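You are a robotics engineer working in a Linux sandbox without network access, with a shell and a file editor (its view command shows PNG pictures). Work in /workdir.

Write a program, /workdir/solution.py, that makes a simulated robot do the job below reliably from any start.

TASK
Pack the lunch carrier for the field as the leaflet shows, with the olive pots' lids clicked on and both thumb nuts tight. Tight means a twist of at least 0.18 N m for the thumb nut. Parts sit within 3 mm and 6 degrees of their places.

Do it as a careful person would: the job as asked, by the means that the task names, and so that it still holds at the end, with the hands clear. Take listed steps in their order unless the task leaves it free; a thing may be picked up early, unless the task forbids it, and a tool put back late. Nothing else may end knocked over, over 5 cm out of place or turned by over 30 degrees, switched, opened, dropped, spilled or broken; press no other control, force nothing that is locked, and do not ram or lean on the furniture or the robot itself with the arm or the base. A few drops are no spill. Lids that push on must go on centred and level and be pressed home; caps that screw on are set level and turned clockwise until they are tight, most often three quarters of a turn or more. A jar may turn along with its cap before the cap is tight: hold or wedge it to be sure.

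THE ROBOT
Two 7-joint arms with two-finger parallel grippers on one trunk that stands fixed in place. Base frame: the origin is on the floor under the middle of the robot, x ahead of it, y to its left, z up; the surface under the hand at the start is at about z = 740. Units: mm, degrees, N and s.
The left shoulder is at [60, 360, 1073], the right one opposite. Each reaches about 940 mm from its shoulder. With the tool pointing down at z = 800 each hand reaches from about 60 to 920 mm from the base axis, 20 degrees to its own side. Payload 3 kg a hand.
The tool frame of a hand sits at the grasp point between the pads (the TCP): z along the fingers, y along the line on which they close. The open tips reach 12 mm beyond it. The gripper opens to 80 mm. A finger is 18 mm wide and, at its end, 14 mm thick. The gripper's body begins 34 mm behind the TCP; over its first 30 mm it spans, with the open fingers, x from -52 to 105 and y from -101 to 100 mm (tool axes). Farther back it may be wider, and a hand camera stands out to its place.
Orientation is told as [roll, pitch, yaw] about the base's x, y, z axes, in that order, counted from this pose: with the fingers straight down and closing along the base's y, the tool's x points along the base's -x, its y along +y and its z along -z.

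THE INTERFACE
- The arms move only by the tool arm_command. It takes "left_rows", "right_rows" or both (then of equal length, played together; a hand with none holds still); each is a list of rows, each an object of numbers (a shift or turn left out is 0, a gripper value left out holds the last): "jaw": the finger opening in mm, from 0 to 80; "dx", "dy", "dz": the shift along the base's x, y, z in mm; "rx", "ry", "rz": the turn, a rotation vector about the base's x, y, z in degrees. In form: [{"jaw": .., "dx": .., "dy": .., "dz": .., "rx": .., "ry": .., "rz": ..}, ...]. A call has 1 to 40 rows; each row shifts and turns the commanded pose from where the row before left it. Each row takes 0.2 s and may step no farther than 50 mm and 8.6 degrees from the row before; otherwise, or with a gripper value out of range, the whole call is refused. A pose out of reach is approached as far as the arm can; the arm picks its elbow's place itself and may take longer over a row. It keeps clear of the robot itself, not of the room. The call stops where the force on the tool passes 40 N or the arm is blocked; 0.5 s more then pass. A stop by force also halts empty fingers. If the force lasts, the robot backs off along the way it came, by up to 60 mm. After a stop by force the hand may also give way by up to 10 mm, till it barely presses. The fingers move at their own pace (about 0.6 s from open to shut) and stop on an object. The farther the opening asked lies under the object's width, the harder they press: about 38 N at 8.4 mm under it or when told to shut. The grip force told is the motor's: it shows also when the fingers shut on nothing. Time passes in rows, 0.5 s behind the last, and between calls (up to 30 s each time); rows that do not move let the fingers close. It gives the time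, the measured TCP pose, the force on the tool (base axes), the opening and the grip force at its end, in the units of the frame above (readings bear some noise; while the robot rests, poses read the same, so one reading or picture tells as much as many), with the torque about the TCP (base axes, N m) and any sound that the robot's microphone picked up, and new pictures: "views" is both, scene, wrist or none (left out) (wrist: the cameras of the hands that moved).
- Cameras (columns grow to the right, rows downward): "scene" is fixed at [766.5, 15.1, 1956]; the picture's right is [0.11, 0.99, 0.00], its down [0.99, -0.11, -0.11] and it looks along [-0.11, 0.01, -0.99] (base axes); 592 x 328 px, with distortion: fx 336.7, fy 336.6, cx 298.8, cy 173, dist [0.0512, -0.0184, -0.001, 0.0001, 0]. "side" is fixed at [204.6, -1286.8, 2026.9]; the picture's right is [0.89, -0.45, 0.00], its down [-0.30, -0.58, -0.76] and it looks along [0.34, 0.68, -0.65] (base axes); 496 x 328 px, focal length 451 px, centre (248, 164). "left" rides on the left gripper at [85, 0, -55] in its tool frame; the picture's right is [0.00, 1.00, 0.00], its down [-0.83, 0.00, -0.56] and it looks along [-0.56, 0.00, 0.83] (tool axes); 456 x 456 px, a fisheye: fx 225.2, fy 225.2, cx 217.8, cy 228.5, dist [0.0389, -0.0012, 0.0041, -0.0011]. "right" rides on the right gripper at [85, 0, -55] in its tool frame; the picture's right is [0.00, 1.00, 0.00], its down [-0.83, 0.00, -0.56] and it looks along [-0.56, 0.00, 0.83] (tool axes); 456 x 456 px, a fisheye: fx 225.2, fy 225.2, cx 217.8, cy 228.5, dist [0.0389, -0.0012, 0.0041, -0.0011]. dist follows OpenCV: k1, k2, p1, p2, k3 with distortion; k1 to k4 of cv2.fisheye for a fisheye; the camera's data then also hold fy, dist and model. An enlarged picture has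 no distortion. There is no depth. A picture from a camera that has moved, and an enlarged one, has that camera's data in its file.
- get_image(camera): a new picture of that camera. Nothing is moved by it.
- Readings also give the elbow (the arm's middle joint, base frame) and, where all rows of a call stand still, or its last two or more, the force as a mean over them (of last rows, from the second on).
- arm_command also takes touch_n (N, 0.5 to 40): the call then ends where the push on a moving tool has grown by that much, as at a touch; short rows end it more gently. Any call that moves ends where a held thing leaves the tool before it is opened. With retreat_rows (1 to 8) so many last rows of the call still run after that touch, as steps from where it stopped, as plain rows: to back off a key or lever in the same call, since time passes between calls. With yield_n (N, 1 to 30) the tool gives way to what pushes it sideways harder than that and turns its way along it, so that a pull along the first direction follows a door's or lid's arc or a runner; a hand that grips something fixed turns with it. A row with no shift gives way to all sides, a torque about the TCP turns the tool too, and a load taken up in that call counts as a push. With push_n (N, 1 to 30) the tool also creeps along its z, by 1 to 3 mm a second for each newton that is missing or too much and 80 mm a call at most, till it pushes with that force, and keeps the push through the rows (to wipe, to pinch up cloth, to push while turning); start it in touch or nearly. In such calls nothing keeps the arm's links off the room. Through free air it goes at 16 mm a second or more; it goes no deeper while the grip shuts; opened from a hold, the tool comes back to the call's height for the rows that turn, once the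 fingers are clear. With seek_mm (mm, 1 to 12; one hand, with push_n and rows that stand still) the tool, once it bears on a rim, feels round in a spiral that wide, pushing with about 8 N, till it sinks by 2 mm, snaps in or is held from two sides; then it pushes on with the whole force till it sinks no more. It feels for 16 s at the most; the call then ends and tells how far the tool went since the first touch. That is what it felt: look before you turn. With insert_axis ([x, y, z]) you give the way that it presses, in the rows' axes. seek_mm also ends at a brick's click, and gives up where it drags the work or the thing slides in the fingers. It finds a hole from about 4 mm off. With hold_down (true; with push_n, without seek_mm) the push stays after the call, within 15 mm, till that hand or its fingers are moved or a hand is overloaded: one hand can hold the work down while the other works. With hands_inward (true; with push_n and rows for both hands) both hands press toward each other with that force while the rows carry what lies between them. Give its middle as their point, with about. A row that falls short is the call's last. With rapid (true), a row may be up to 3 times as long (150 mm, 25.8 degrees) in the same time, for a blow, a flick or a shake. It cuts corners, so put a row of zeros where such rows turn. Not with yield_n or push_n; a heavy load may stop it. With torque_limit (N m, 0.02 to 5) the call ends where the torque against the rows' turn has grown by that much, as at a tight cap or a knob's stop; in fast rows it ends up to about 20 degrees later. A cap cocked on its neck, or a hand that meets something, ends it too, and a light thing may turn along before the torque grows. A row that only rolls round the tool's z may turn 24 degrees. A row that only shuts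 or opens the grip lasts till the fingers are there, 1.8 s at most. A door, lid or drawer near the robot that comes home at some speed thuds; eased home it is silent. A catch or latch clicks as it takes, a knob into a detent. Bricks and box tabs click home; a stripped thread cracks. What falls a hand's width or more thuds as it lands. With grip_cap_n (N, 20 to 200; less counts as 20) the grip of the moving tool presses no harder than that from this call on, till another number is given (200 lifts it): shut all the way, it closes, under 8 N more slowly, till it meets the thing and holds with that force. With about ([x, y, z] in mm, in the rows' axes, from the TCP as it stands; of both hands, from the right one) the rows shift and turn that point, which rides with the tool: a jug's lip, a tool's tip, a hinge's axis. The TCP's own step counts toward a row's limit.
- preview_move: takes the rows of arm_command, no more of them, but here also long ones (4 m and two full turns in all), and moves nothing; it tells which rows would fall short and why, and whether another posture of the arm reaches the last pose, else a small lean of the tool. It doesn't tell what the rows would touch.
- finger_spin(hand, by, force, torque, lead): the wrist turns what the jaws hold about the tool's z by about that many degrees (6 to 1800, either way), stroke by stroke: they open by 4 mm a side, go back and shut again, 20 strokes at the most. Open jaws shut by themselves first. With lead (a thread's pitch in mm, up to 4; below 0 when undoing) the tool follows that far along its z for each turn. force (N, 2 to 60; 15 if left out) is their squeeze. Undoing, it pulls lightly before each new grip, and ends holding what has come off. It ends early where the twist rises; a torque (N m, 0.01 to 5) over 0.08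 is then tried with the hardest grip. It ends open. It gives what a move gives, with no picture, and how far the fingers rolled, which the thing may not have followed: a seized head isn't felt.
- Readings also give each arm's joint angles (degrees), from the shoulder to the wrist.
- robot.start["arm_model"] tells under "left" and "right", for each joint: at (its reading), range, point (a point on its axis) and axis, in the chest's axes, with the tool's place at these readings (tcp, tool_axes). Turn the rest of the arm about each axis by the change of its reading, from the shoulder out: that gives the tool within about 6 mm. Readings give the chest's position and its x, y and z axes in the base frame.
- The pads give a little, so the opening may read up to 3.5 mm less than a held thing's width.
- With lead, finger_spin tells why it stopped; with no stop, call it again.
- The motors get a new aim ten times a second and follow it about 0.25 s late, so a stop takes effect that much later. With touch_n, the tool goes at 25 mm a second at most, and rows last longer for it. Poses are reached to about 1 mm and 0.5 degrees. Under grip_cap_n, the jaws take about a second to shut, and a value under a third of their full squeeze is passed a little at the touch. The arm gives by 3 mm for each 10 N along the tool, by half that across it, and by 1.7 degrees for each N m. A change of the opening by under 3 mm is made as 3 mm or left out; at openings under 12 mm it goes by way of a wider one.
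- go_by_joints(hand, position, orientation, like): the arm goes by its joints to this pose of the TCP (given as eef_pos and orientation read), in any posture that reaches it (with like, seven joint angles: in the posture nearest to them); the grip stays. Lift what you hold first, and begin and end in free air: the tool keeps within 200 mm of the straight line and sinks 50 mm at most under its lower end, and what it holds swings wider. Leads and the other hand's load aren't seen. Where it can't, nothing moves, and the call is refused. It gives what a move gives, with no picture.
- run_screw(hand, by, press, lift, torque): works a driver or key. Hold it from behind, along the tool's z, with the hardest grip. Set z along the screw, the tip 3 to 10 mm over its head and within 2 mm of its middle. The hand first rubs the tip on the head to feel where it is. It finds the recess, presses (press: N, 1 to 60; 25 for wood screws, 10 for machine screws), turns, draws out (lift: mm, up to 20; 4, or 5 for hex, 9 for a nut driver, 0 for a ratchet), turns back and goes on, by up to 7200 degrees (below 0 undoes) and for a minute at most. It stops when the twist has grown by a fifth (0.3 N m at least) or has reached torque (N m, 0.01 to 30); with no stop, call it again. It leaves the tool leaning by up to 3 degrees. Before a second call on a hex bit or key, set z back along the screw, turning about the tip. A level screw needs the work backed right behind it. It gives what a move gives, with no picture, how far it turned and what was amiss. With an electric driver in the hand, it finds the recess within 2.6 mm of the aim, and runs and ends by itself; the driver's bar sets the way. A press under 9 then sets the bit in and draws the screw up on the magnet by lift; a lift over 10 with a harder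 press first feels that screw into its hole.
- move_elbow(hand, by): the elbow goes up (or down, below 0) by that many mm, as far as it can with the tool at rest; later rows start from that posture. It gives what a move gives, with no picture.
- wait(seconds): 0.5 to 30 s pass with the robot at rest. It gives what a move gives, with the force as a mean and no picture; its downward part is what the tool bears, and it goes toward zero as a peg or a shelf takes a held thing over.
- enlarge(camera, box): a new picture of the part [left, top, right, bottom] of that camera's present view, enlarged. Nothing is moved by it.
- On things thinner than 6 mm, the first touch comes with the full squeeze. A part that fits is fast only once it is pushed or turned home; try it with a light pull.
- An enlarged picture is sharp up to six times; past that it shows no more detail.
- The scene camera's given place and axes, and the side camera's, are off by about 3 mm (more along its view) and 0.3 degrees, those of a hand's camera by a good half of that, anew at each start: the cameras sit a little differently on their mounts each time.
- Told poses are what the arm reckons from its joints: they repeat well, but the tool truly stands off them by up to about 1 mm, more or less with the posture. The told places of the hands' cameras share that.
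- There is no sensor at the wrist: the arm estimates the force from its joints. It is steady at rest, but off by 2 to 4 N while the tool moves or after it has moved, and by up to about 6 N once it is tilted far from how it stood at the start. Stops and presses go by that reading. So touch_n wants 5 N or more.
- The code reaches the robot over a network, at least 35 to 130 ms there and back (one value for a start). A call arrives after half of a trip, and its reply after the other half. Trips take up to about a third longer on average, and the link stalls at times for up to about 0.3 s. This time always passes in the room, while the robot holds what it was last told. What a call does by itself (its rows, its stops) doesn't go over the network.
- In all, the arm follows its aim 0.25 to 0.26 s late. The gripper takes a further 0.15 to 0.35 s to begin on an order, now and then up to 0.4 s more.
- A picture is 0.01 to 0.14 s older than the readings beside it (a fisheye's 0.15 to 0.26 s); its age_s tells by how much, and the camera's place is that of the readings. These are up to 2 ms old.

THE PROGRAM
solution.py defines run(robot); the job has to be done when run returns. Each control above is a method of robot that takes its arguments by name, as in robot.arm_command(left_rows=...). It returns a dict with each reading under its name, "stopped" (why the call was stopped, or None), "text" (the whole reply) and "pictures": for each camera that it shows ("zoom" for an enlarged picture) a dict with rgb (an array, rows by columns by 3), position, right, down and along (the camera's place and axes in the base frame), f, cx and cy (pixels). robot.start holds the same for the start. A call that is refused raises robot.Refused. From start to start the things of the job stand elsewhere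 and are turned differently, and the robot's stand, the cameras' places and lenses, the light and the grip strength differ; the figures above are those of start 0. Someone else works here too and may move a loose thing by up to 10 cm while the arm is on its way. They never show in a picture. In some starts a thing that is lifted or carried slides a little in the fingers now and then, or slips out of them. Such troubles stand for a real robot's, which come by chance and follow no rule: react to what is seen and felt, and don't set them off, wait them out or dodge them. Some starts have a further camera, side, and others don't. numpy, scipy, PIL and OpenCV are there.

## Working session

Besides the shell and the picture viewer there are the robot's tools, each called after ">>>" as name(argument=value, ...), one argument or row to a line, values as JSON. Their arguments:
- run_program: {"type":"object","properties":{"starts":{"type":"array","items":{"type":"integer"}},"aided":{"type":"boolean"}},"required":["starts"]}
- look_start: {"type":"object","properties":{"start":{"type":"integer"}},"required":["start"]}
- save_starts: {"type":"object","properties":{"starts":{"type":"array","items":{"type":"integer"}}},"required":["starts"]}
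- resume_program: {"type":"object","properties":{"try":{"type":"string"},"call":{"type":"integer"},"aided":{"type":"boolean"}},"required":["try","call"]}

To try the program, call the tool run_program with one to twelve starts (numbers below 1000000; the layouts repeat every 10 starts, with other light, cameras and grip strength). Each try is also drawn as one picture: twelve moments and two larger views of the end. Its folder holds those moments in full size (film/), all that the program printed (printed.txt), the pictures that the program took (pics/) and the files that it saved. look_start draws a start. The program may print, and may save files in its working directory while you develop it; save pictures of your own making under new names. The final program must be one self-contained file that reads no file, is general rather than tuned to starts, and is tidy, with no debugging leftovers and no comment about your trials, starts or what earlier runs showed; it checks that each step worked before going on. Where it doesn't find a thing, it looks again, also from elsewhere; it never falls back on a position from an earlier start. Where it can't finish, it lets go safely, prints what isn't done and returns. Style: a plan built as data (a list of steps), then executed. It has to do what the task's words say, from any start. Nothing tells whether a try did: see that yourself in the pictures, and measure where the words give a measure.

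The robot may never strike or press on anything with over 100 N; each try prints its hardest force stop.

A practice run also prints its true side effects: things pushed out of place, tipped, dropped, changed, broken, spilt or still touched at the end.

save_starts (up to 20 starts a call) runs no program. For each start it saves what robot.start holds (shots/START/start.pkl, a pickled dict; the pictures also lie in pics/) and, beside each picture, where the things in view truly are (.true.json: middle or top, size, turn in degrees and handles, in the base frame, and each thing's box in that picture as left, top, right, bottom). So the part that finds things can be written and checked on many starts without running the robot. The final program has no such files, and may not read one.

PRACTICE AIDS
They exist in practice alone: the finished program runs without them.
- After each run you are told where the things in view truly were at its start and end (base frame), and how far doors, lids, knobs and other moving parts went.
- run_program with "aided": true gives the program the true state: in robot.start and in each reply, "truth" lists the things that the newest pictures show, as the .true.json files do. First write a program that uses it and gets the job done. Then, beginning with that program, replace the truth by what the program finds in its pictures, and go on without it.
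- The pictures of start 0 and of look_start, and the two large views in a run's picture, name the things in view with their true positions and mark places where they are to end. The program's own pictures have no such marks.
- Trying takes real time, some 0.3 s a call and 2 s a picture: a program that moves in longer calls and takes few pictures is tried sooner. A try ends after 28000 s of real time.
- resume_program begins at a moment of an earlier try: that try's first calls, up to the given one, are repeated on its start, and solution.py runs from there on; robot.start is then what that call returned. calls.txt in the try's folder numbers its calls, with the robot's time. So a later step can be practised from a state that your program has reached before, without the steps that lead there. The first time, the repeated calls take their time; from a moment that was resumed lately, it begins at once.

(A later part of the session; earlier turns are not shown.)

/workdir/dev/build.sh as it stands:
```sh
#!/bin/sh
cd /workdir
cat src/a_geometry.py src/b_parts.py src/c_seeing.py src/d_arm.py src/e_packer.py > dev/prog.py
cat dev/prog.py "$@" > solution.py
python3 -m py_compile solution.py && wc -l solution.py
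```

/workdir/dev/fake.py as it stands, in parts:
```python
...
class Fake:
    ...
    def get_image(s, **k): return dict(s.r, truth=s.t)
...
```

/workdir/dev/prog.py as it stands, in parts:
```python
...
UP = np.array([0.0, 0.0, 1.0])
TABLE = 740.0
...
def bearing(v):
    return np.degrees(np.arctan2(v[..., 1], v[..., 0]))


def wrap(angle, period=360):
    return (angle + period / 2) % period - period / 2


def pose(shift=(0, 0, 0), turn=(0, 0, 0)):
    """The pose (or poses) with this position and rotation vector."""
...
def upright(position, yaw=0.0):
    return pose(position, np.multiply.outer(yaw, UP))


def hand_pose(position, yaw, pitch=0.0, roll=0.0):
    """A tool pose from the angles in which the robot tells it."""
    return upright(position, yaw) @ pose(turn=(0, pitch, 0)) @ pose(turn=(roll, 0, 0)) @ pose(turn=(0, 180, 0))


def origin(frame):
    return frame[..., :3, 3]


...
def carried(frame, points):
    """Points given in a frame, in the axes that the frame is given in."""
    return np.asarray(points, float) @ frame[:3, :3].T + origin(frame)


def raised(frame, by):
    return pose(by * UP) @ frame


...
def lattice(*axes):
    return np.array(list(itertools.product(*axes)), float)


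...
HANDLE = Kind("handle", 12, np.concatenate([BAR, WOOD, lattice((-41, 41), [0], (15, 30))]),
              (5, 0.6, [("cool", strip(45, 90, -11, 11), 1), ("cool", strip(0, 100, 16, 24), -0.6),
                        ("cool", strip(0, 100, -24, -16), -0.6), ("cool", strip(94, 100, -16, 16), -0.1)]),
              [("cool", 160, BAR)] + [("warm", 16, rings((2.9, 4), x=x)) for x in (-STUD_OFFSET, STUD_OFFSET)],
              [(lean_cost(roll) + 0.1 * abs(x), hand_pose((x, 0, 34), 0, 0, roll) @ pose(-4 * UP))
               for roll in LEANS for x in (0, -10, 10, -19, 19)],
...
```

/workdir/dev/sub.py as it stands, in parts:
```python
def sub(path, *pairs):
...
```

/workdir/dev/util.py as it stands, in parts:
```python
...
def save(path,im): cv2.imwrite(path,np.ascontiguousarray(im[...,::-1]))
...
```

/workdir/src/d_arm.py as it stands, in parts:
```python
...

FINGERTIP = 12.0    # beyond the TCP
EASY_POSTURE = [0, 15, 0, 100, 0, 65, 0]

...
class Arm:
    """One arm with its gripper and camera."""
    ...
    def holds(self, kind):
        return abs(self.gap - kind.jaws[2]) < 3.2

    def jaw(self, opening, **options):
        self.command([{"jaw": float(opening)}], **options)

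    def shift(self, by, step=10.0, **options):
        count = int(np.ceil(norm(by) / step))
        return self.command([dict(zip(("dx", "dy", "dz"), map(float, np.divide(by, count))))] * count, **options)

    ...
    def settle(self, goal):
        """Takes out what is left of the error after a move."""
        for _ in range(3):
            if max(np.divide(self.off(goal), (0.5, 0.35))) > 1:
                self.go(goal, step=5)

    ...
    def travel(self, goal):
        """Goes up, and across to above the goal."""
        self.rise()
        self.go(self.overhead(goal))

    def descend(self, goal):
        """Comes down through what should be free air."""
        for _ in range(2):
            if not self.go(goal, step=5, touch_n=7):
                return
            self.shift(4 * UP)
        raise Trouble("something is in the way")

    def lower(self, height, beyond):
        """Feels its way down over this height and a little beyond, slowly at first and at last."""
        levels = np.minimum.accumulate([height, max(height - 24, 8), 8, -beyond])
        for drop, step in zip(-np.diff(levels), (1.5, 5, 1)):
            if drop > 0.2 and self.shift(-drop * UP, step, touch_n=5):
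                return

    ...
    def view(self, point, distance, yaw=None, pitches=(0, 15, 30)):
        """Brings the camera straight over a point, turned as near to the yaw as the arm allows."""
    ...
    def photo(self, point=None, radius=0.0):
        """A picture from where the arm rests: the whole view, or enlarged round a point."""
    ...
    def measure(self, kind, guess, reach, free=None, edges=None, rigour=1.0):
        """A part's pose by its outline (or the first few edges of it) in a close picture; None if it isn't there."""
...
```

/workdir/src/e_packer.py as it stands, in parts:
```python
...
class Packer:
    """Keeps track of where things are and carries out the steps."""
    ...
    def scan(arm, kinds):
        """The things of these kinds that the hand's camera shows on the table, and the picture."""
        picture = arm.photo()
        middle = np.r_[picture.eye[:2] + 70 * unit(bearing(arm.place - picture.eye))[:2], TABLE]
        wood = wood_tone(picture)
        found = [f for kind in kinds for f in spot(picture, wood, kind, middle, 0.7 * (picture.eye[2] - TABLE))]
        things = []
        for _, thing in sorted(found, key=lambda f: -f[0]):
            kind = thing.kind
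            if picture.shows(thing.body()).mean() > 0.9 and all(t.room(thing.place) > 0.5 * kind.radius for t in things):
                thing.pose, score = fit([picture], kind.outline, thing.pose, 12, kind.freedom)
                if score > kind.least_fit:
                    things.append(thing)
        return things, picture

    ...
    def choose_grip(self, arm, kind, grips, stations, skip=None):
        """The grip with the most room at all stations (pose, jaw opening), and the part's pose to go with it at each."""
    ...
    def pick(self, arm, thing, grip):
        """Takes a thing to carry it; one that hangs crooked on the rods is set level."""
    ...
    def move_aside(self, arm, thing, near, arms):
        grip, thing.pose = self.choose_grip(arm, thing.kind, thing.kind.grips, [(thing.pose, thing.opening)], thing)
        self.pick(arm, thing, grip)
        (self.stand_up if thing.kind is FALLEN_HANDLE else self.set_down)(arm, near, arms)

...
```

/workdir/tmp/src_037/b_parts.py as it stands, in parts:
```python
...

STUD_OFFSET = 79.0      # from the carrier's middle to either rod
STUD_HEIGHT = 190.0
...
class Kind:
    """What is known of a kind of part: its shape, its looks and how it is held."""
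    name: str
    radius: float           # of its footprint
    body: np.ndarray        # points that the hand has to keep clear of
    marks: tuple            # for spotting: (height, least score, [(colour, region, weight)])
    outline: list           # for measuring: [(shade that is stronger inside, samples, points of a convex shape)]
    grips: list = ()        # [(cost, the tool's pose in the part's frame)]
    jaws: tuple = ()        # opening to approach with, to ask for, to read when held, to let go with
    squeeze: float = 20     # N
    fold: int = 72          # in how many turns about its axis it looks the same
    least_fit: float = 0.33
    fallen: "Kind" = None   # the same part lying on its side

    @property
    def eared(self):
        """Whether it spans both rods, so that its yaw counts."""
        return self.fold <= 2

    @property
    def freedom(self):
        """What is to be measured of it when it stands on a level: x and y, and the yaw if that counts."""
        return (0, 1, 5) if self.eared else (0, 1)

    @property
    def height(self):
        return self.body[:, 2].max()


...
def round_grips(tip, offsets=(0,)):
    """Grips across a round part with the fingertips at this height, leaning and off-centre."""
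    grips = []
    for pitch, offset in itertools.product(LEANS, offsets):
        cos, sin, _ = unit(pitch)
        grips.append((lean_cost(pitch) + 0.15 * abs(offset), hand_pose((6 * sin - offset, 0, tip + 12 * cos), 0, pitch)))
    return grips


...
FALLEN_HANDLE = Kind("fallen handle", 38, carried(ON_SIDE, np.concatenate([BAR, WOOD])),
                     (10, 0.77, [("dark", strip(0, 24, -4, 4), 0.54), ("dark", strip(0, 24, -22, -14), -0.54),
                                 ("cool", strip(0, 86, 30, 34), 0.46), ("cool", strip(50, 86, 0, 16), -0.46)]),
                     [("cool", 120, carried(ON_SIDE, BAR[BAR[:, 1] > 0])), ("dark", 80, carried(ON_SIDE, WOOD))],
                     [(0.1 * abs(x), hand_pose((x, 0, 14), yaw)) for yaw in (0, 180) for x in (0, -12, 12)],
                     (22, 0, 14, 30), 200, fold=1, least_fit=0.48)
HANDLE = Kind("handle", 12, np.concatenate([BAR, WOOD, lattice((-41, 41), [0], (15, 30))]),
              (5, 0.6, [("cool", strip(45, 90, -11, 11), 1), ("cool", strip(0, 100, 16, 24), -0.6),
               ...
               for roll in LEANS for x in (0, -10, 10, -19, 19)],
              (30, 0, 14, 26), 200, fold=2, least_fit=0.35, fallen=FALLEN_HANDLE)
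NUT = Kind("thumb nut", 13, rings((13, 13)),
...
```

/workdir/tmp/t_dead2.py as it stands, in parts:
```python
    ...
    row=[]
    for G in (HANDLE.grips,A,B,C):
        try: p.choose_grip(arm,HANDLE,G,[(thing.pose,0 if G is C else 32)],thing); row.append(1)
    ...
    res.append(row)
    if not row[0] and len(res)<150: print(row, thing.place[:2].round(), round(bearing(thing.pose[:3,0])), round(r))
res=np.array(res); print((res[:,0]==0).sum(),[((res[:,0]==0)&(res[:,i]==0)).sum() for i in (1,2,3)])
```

View /workdir/tmp/m.png

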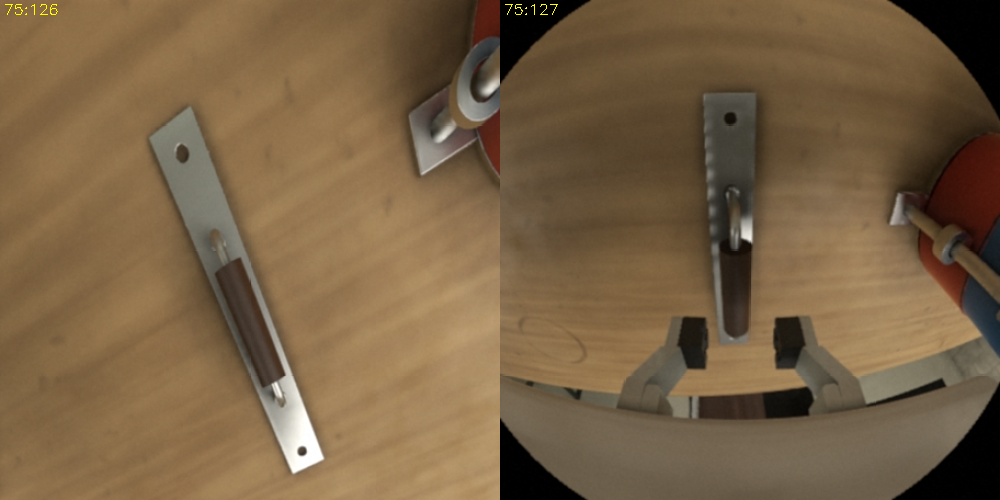

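```bash
cd /workdir && cat > tmp/x.py <<'E'

def run(robot):
    np.set_printoptions(precision=1, suppress=True)
    pics = {s: robot.get_image(camera=s) for s in ("left", "right")}
    robot.start = dict(robot.wait(seconds=0.5), pictures={s: p["pictures"][s] for s, p in pics.items()})
    arm = Arm(robot, "left"); H = upright((692, 80, TABLE), -94)
    def look(H):
        arm.view(origin(H), 290); found = [t for t in Packer.scan(arm, [HANDLE])[0]]
        print("seen", [(t.place, bearing(t.pose[:3, 0])) for t in found])
        return arm.measure(HANDLE, found[0].pose, 12) if found else H
    H = look(H)
    point = max((carried(H, (x, 0, 4)) for x in (-62, 62)), key=lambda p: p[1])
    tool = hand_pose(point, -20, -10) @ pose((-9, 0, -12))
    arm.travel(tool); arm.jaw(0, grip_cap_n=20); arm.descend(raised(tool, 8)); f = arm.force; arm.lower(8, 4); print(arm.place - origin(tool), arm.force - f)
    arm.shift(-1.5 * UP); print(arm.place - origin(tool), arm.force - f)
    arm.shift(np.array([-40, 40, 0]), step=4); print(arm.place - origin(tool), arm.force - f); arm.shift(35 * UP); arm.jaw(36)
    H = look(H)
    for pitch in (0, 28):
        x = max((-78, 78), key=lambda x: carried(H, (x, 0, 4))[1])
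        tool = hand_pose(carried(H, (x, 0, 1)), wrap(bearing(H[:3, 0]) + 90, 180) - 90, -pitch) @ pose((-9 * np.sign(pitch), 0, -12))
        arm.travel(tool); arm.jaw(36); arm.descend(tool); arm.settle(tool); arm.jaw(0, grip_cap_n=200); print("gap", arm.gap)
        arm.shift(np.array([0, 50, 0]), step=4); print("gap", arm.gap); arm.shift(25 * UP); arm.photo(); arm.shift(-25 * UP, touch_n=6); print("gap", arm.gap, arm.place - origin(tool)); arm.jaw(36); arm.shift(35 * UP)
        H = look(H)
E
dev/build.sh tmp/x.py; tail -3 runs/038_start85/calls.txt
```

```text
1353 solution.py
754 1369.0 s get_image
755 1369.7 s enlarge
756 1376.8 s arm_command
```

>>> resume_program(
  try="runs/038_start85",
  call=700,
)

```text
start 85: the program crashed; ended at 1309 s after 3 calls; force stops 0; side effects: none; picture: runs/041_start85/film.png
truly, at the start (base frame, mm): carrier frame middle [810.0, 20.0, 835.0], turned -90.0 degrees; red lunch tin middle [846.0, 258.0, 767.0], turned -85.0 degrees; stuffed pepper middle [630.0, 368.0, 759.0], turned -96.0 degrees; stuffed pepper middle [600.0, 299.0, 759.0], turned -102.0 degrees; stuffed pepper middle [692.0, 299.0, 759.0], turned -72.0 degrees; stuffed pepper middle [630.0, 137.0, 759.0], turned -48.0 degrees; blue lunch tin middle [848.0, -185.0, 767.0], turned -88.0 degrees; olive pot middle [631.0, -198.0, 754.0], turned -91.0 degrees; olive pot middle [732.0, -204.0, 754.0], turned -107.0 degrees; cream lunch tin middle [789.0, 454.0, 767.0], turned 10.0 degrees; sesame bread ring middle [660.0, -50.0, 752.0], turned -105.0 degrees; carrier lid middle [802.0, -393.0, 751.0], turned -89.0 degrees; carrier handle middle [700.0, 131.0, 761.0], turned -81.0 degrees; olive pot lid middle [599.0, -290.0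, 745.0], turned -99.0 degrees; olive pot lid middle [688.0, -298.0, 745.0], turned -89.0 degrees; thumb nut middle [635.0, -412.0, 746.0], turned -109.0 degrees
truly, at the end (base frame, mm): carrier frame middle [776.0, 4.0, 835.0], turned -90.0 degrees; red lunch tin middle [776.0, 5.0, 772.0], turned -90.0 degrees; stuffed pepper middle [751.0, -21.0, 771.0], turned -126.0 degrees; stuffed pepper middle [802.0, -21.0, 771.0], turned -53.0 degrees; blue lunch tin middle [777.0, 5.0, 822.0], turned -90.0 degrees; olive pot middle [778.0, -26.0, 816.0], turned -85.0 degrees; olive pot middle [777.0, 37.0, 816.0], turned -58.0 degrees; cream lunch tin middle [777.0, 4.0, 872.0], turned -90.0 degrees; sesame bread ring middle [776.0, 5.0, 864.0], turned -125.0 degrees; carrier lid middle [778.0, 4.0, 906.0], turned -49.0 degrees; carrier handle middle [692.0, 80.0, 761.0], turned -94.0 degrees; olive pot lid middle [778.0, -26.0, 828.0], turned -84.0 degrees; olive pot lid middle [777.0, 37.0, 828.0], turned -63.0 degrees; thumb nut middle [635.0, -412.0, 746.0], turned -109.0 degrees; thumb nut middle [620.0, -353.0, 746.0], turned -85.0 degrees
Traceback (most recent call last):
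  File "solution.py", line 1336, in run
    arm = Arm(robot, "left"); H = upright((692, 80, TABLE), -94)
  File "solution.py", line 454, in __init__
    self.model = robot.start["arm_model"][side]
                 ~~~~~~~~~~~^^^^^^^^^^^^^
KeyError: 'arm_model'
```

```bash
cd /workdir && sed -i 's/robot.start = dict(robot.wait(seconds=0.5), pictures/robot.start = dict(robot.wait(seconds=0.5), arm_model=robot.start["arm_model"], pictures/' tmp/x.py dev/debug.py && dev/build.sh tmp/x.py
```

```text
1353 solution.py
```

>>> resume_program(
  try="runs/038_start85",
  call=700,
)

```text
start 85: the program ran to its end; ended at 1402 s after 53 calls; force stops 0; side effects: none; picture: runs/042_start85/film.png
truly, at the start (base frame, mm): carrier frame middle [810.0, 20.0, 835.0], turned -90.0 degrees; red lunch tin middle [846.0, 258.0, 767.0], turned -85.0 degrees; stuffed pepper middle [630.0, 368.0, 759.0], turned -96.0 degrees; stuffed pepper middle [600.0, 299.0, 759.0], turned -102.0 degrees; stuffed pepper middle [692.0, 299.0, 759.0], turned -72.0 degrees; stuffed pepper middle [630.0, 137.0, 759.0], turned -48.0 degrees; blue lunch tin middle [848.0, -185.0, 767.0], turned -88.0 degrees; olive pot middle [631.0, -198.0, 754.0], turned -91.0 degrees; olive pot middle [732.0, -204.0, 754.0], turned -107.0 degrees; cream lunch tin middle [789.0, 454.0, 767.0], turned 10.0 degrees; sesame bread ring middle [660.0, -50.0, 752.0], turned -105.0 degrees; carrier lid middle [802.0, -393.0, 751.0], turned -89.0 degrees; carrier handle middle [700.0, 131.0, 761.0], turned -81.0 degrees; olive pot lid middle [599.0, -290.0, 745.0], turned -99.0 degrees; olive pot lid middle [688.0, -298.0, 745.0], turned -89.0 degrees; thumb nut middle [635.0, -412.0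, 746.0], turned -109.0 degrees
truly, at the end (base frame, mm): carrier frame middle [776.0, 4.0, 835.0], turned -90.0 degrees; red lunch tin middle [776.0, 5.0, 772.0], turned -90.0 degrees; blue lunch tin middle [777.0, 5.0, 822.0], turned -90.0 degrees; cream lunch tin middle [777.0, 4.0, 872.0], turned -90.0 degrees; carrier lid middle [778.0, 4.0, 906.0], turned -49.0 degrees; carrier handle middle [662.0, 217.0, 761.0], turned -95.0 degrees; thumb nut middle [635.0, -412.0, 746.0], turned -109.0 degrees; thumb nut middle [620.0, -353.0, 746.0], turned -85.0 degrees
seen [(array([692.5,  85.2, 740. ]), np.float64(85.46700669577355))]
[ 0.8 -1.  -0.8] [ 0.6 -1.1  2.6]
[ 0.6 -1.3 -0.8] [-2.3 -0.8  4.5]
[-39.4  37.8  -0.7] [ 1.7 -3.5  4.7]
seen [(array([657.2, 120.1, 740. ]), np.float64(85.93432129838085))]
gap 23.6
gap 23.6
gap 23.6 [-0.5 49.3  0. ]
seen []
gap 23.2
gap 23.2
gap 23.2 [ 0.2 49.8  0.8]
seen []
```

```bash
cd /workdir && ls runs/042_start85/pics/*.png | tr '\n' ' ' | sed 's/runs.042_start85.pics.//g'; python3 - <<'E'
import glob
from PIL import Image
import numpy as np
F=sorted(glob.glob('/workdir/runs/042_start85/pics/*_left.png'))[-5:]
Image.fromarray(np.hstack([np.array(Image.open(f).convert('RGB')) for f in F[::2]])).save('/workdir/tmp/m.png')
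E
```

```text
761_zoom.png 762_left.png 763_right.png 766_left.png 767_zoom.png 780_left.png 781_zoom.png 789_left.png 796_left.png 808_left.png 815_left.png 
```

View /workdir/tmp/m.png

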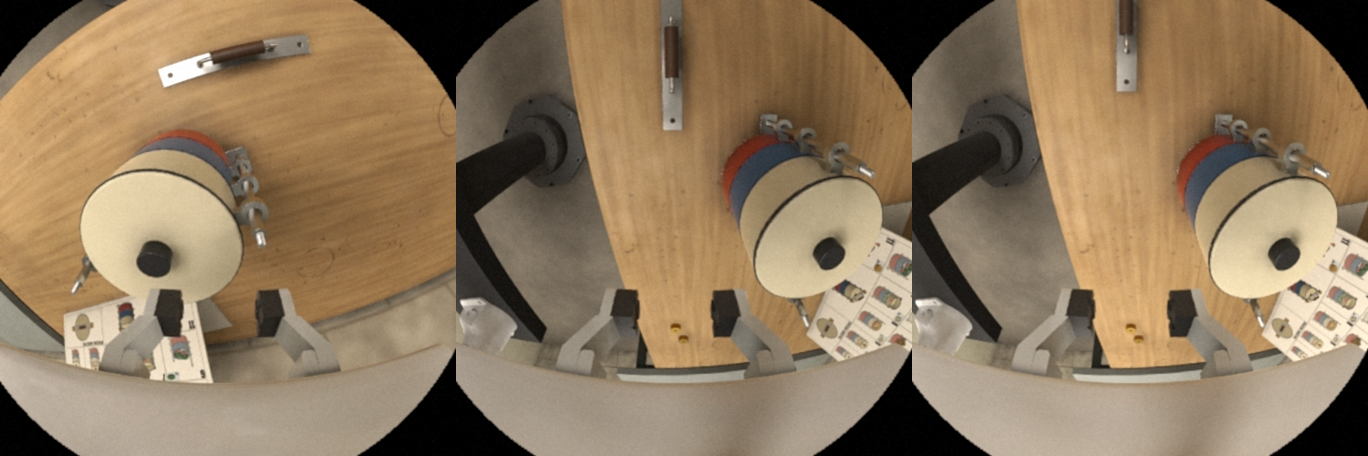

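```bash
cd /workdir/dev && python3 - <<'E'
from sub import sub
sub('b_parts.py',("""    squeeze: float = 20     # N
""","""    squeeze: float = 20     # N
    play: float = 3.2       # by how much the opening may read otherwise when held
    makeshifts: list = ()   # more grips, only good for moving it out of a tight spot
"""),
("""              (30, 0, 14, 26), 200, fold=2, least_fit=0.35, fallen=FALLEN_HANDLE)""",
"""              (34, 0, 19, 30), 200, play=8, makeshifts=BY_THE_ENDS, fold=2, least_fit=0.35, fallen=FALLEN_HANDLE)"""),
("""HANDLE = Kind("handle",""","""BY_THE_ENDS = [(4, hand_pose((19, 0, 34), yaw, pitch, roll) @ pose(-4 * UP))
               for yaw, pitch, roll in lattice((0, 180), (-28, 28), (-22, 0, 22))]
BY_THE_ENDS += [(5, hand_pose((78, 0, 1), yaw, pitch) @ pose((9 * np.sign(pitch), 0, -FINGERTIP)))
                for yaw, pitch in lattice((0, 180), (-28, -15, 0, 15, 28))]
HANDLE = Kind("handle","""),
("""STUD_OFFSET = 79.0 ""","""FINGERTIP = 12.0        # beyond the TCP
STUD_OFFSET = 79.0 """),
("tip + 12 * cos","tip + FINGERTIP * cos"))
sub('d_arm.py',("""FINGERTIP = 12.0    # beyond the TCP
""",""),("abs(self.gap - kind.jaws[2]) < 3.2","abs(self.gap - kind.jaws[2]) < kind.play"))
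sub('e_packer.py',("""        grip, thing.pose = self.choose_grip(arm, thing.kind, thing.kind.grips, [(thing.pose, thing.opening)], thing)
        self.pick(arm, thing, grip)
        (self.stand_up if thing.kind is FALLEN_HANDLE""","""        kind = thing.kind
        grip, thing.pose = self.choose_grip(arm, kind, [*kind.grips, *kind.makeshifts], [(thing.pose, thing.opening)], thing)
        self.pick(arm, thing, grip)
        (self.stand_up if kind is FALLEN_HANDLE"""))
E
cd /workdir && dev/build.sh && sed -i 's/for G in (HANDLE.grips,A,B,C)/for G in (HANDLE.grips,A,B,HANDLE.makeshifts)/; s/if not row\[0\] and len(res)<150/if not row[0] and not row[3] and thing.place[0]<830/' tmp/t_dead2.py && python3 tmp/t_dead2.py | paste - -
```

```text
1337 solution.py
[0, 0, 0, 0] [702. -44.] -80 5	[0, 0, 1, 0] [679. -30.] -75 25
[0, 0, 0, 0] [690.   4.] 85 9	[0, 0, 0, 0] [780. 127.] 13 13
[0, 0, 1, 0] [685. -50.] -63 30	[0, 0, 0, 0] [709. -40.] -73 0
[0, 0, 0, 0] [703. -48.] -85 0	[0, 0, 1, 0] [775. 130.] 11 18
[0, 0, 0, 0] [689. -23.] -81 12	104 [np.int64(68), np.int64(47), np.int64(45)]
```

```bash
cd /workdir && sed -i 's/lattice((0, 180), (-28, -15, 0, 15, 28))/lattice((0, 180), (-28, -15, 0, 15, 28, 42))/' src/b_parts.py && dev/build.sh dev/debug.py
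```

```text
1466 solution.py
```

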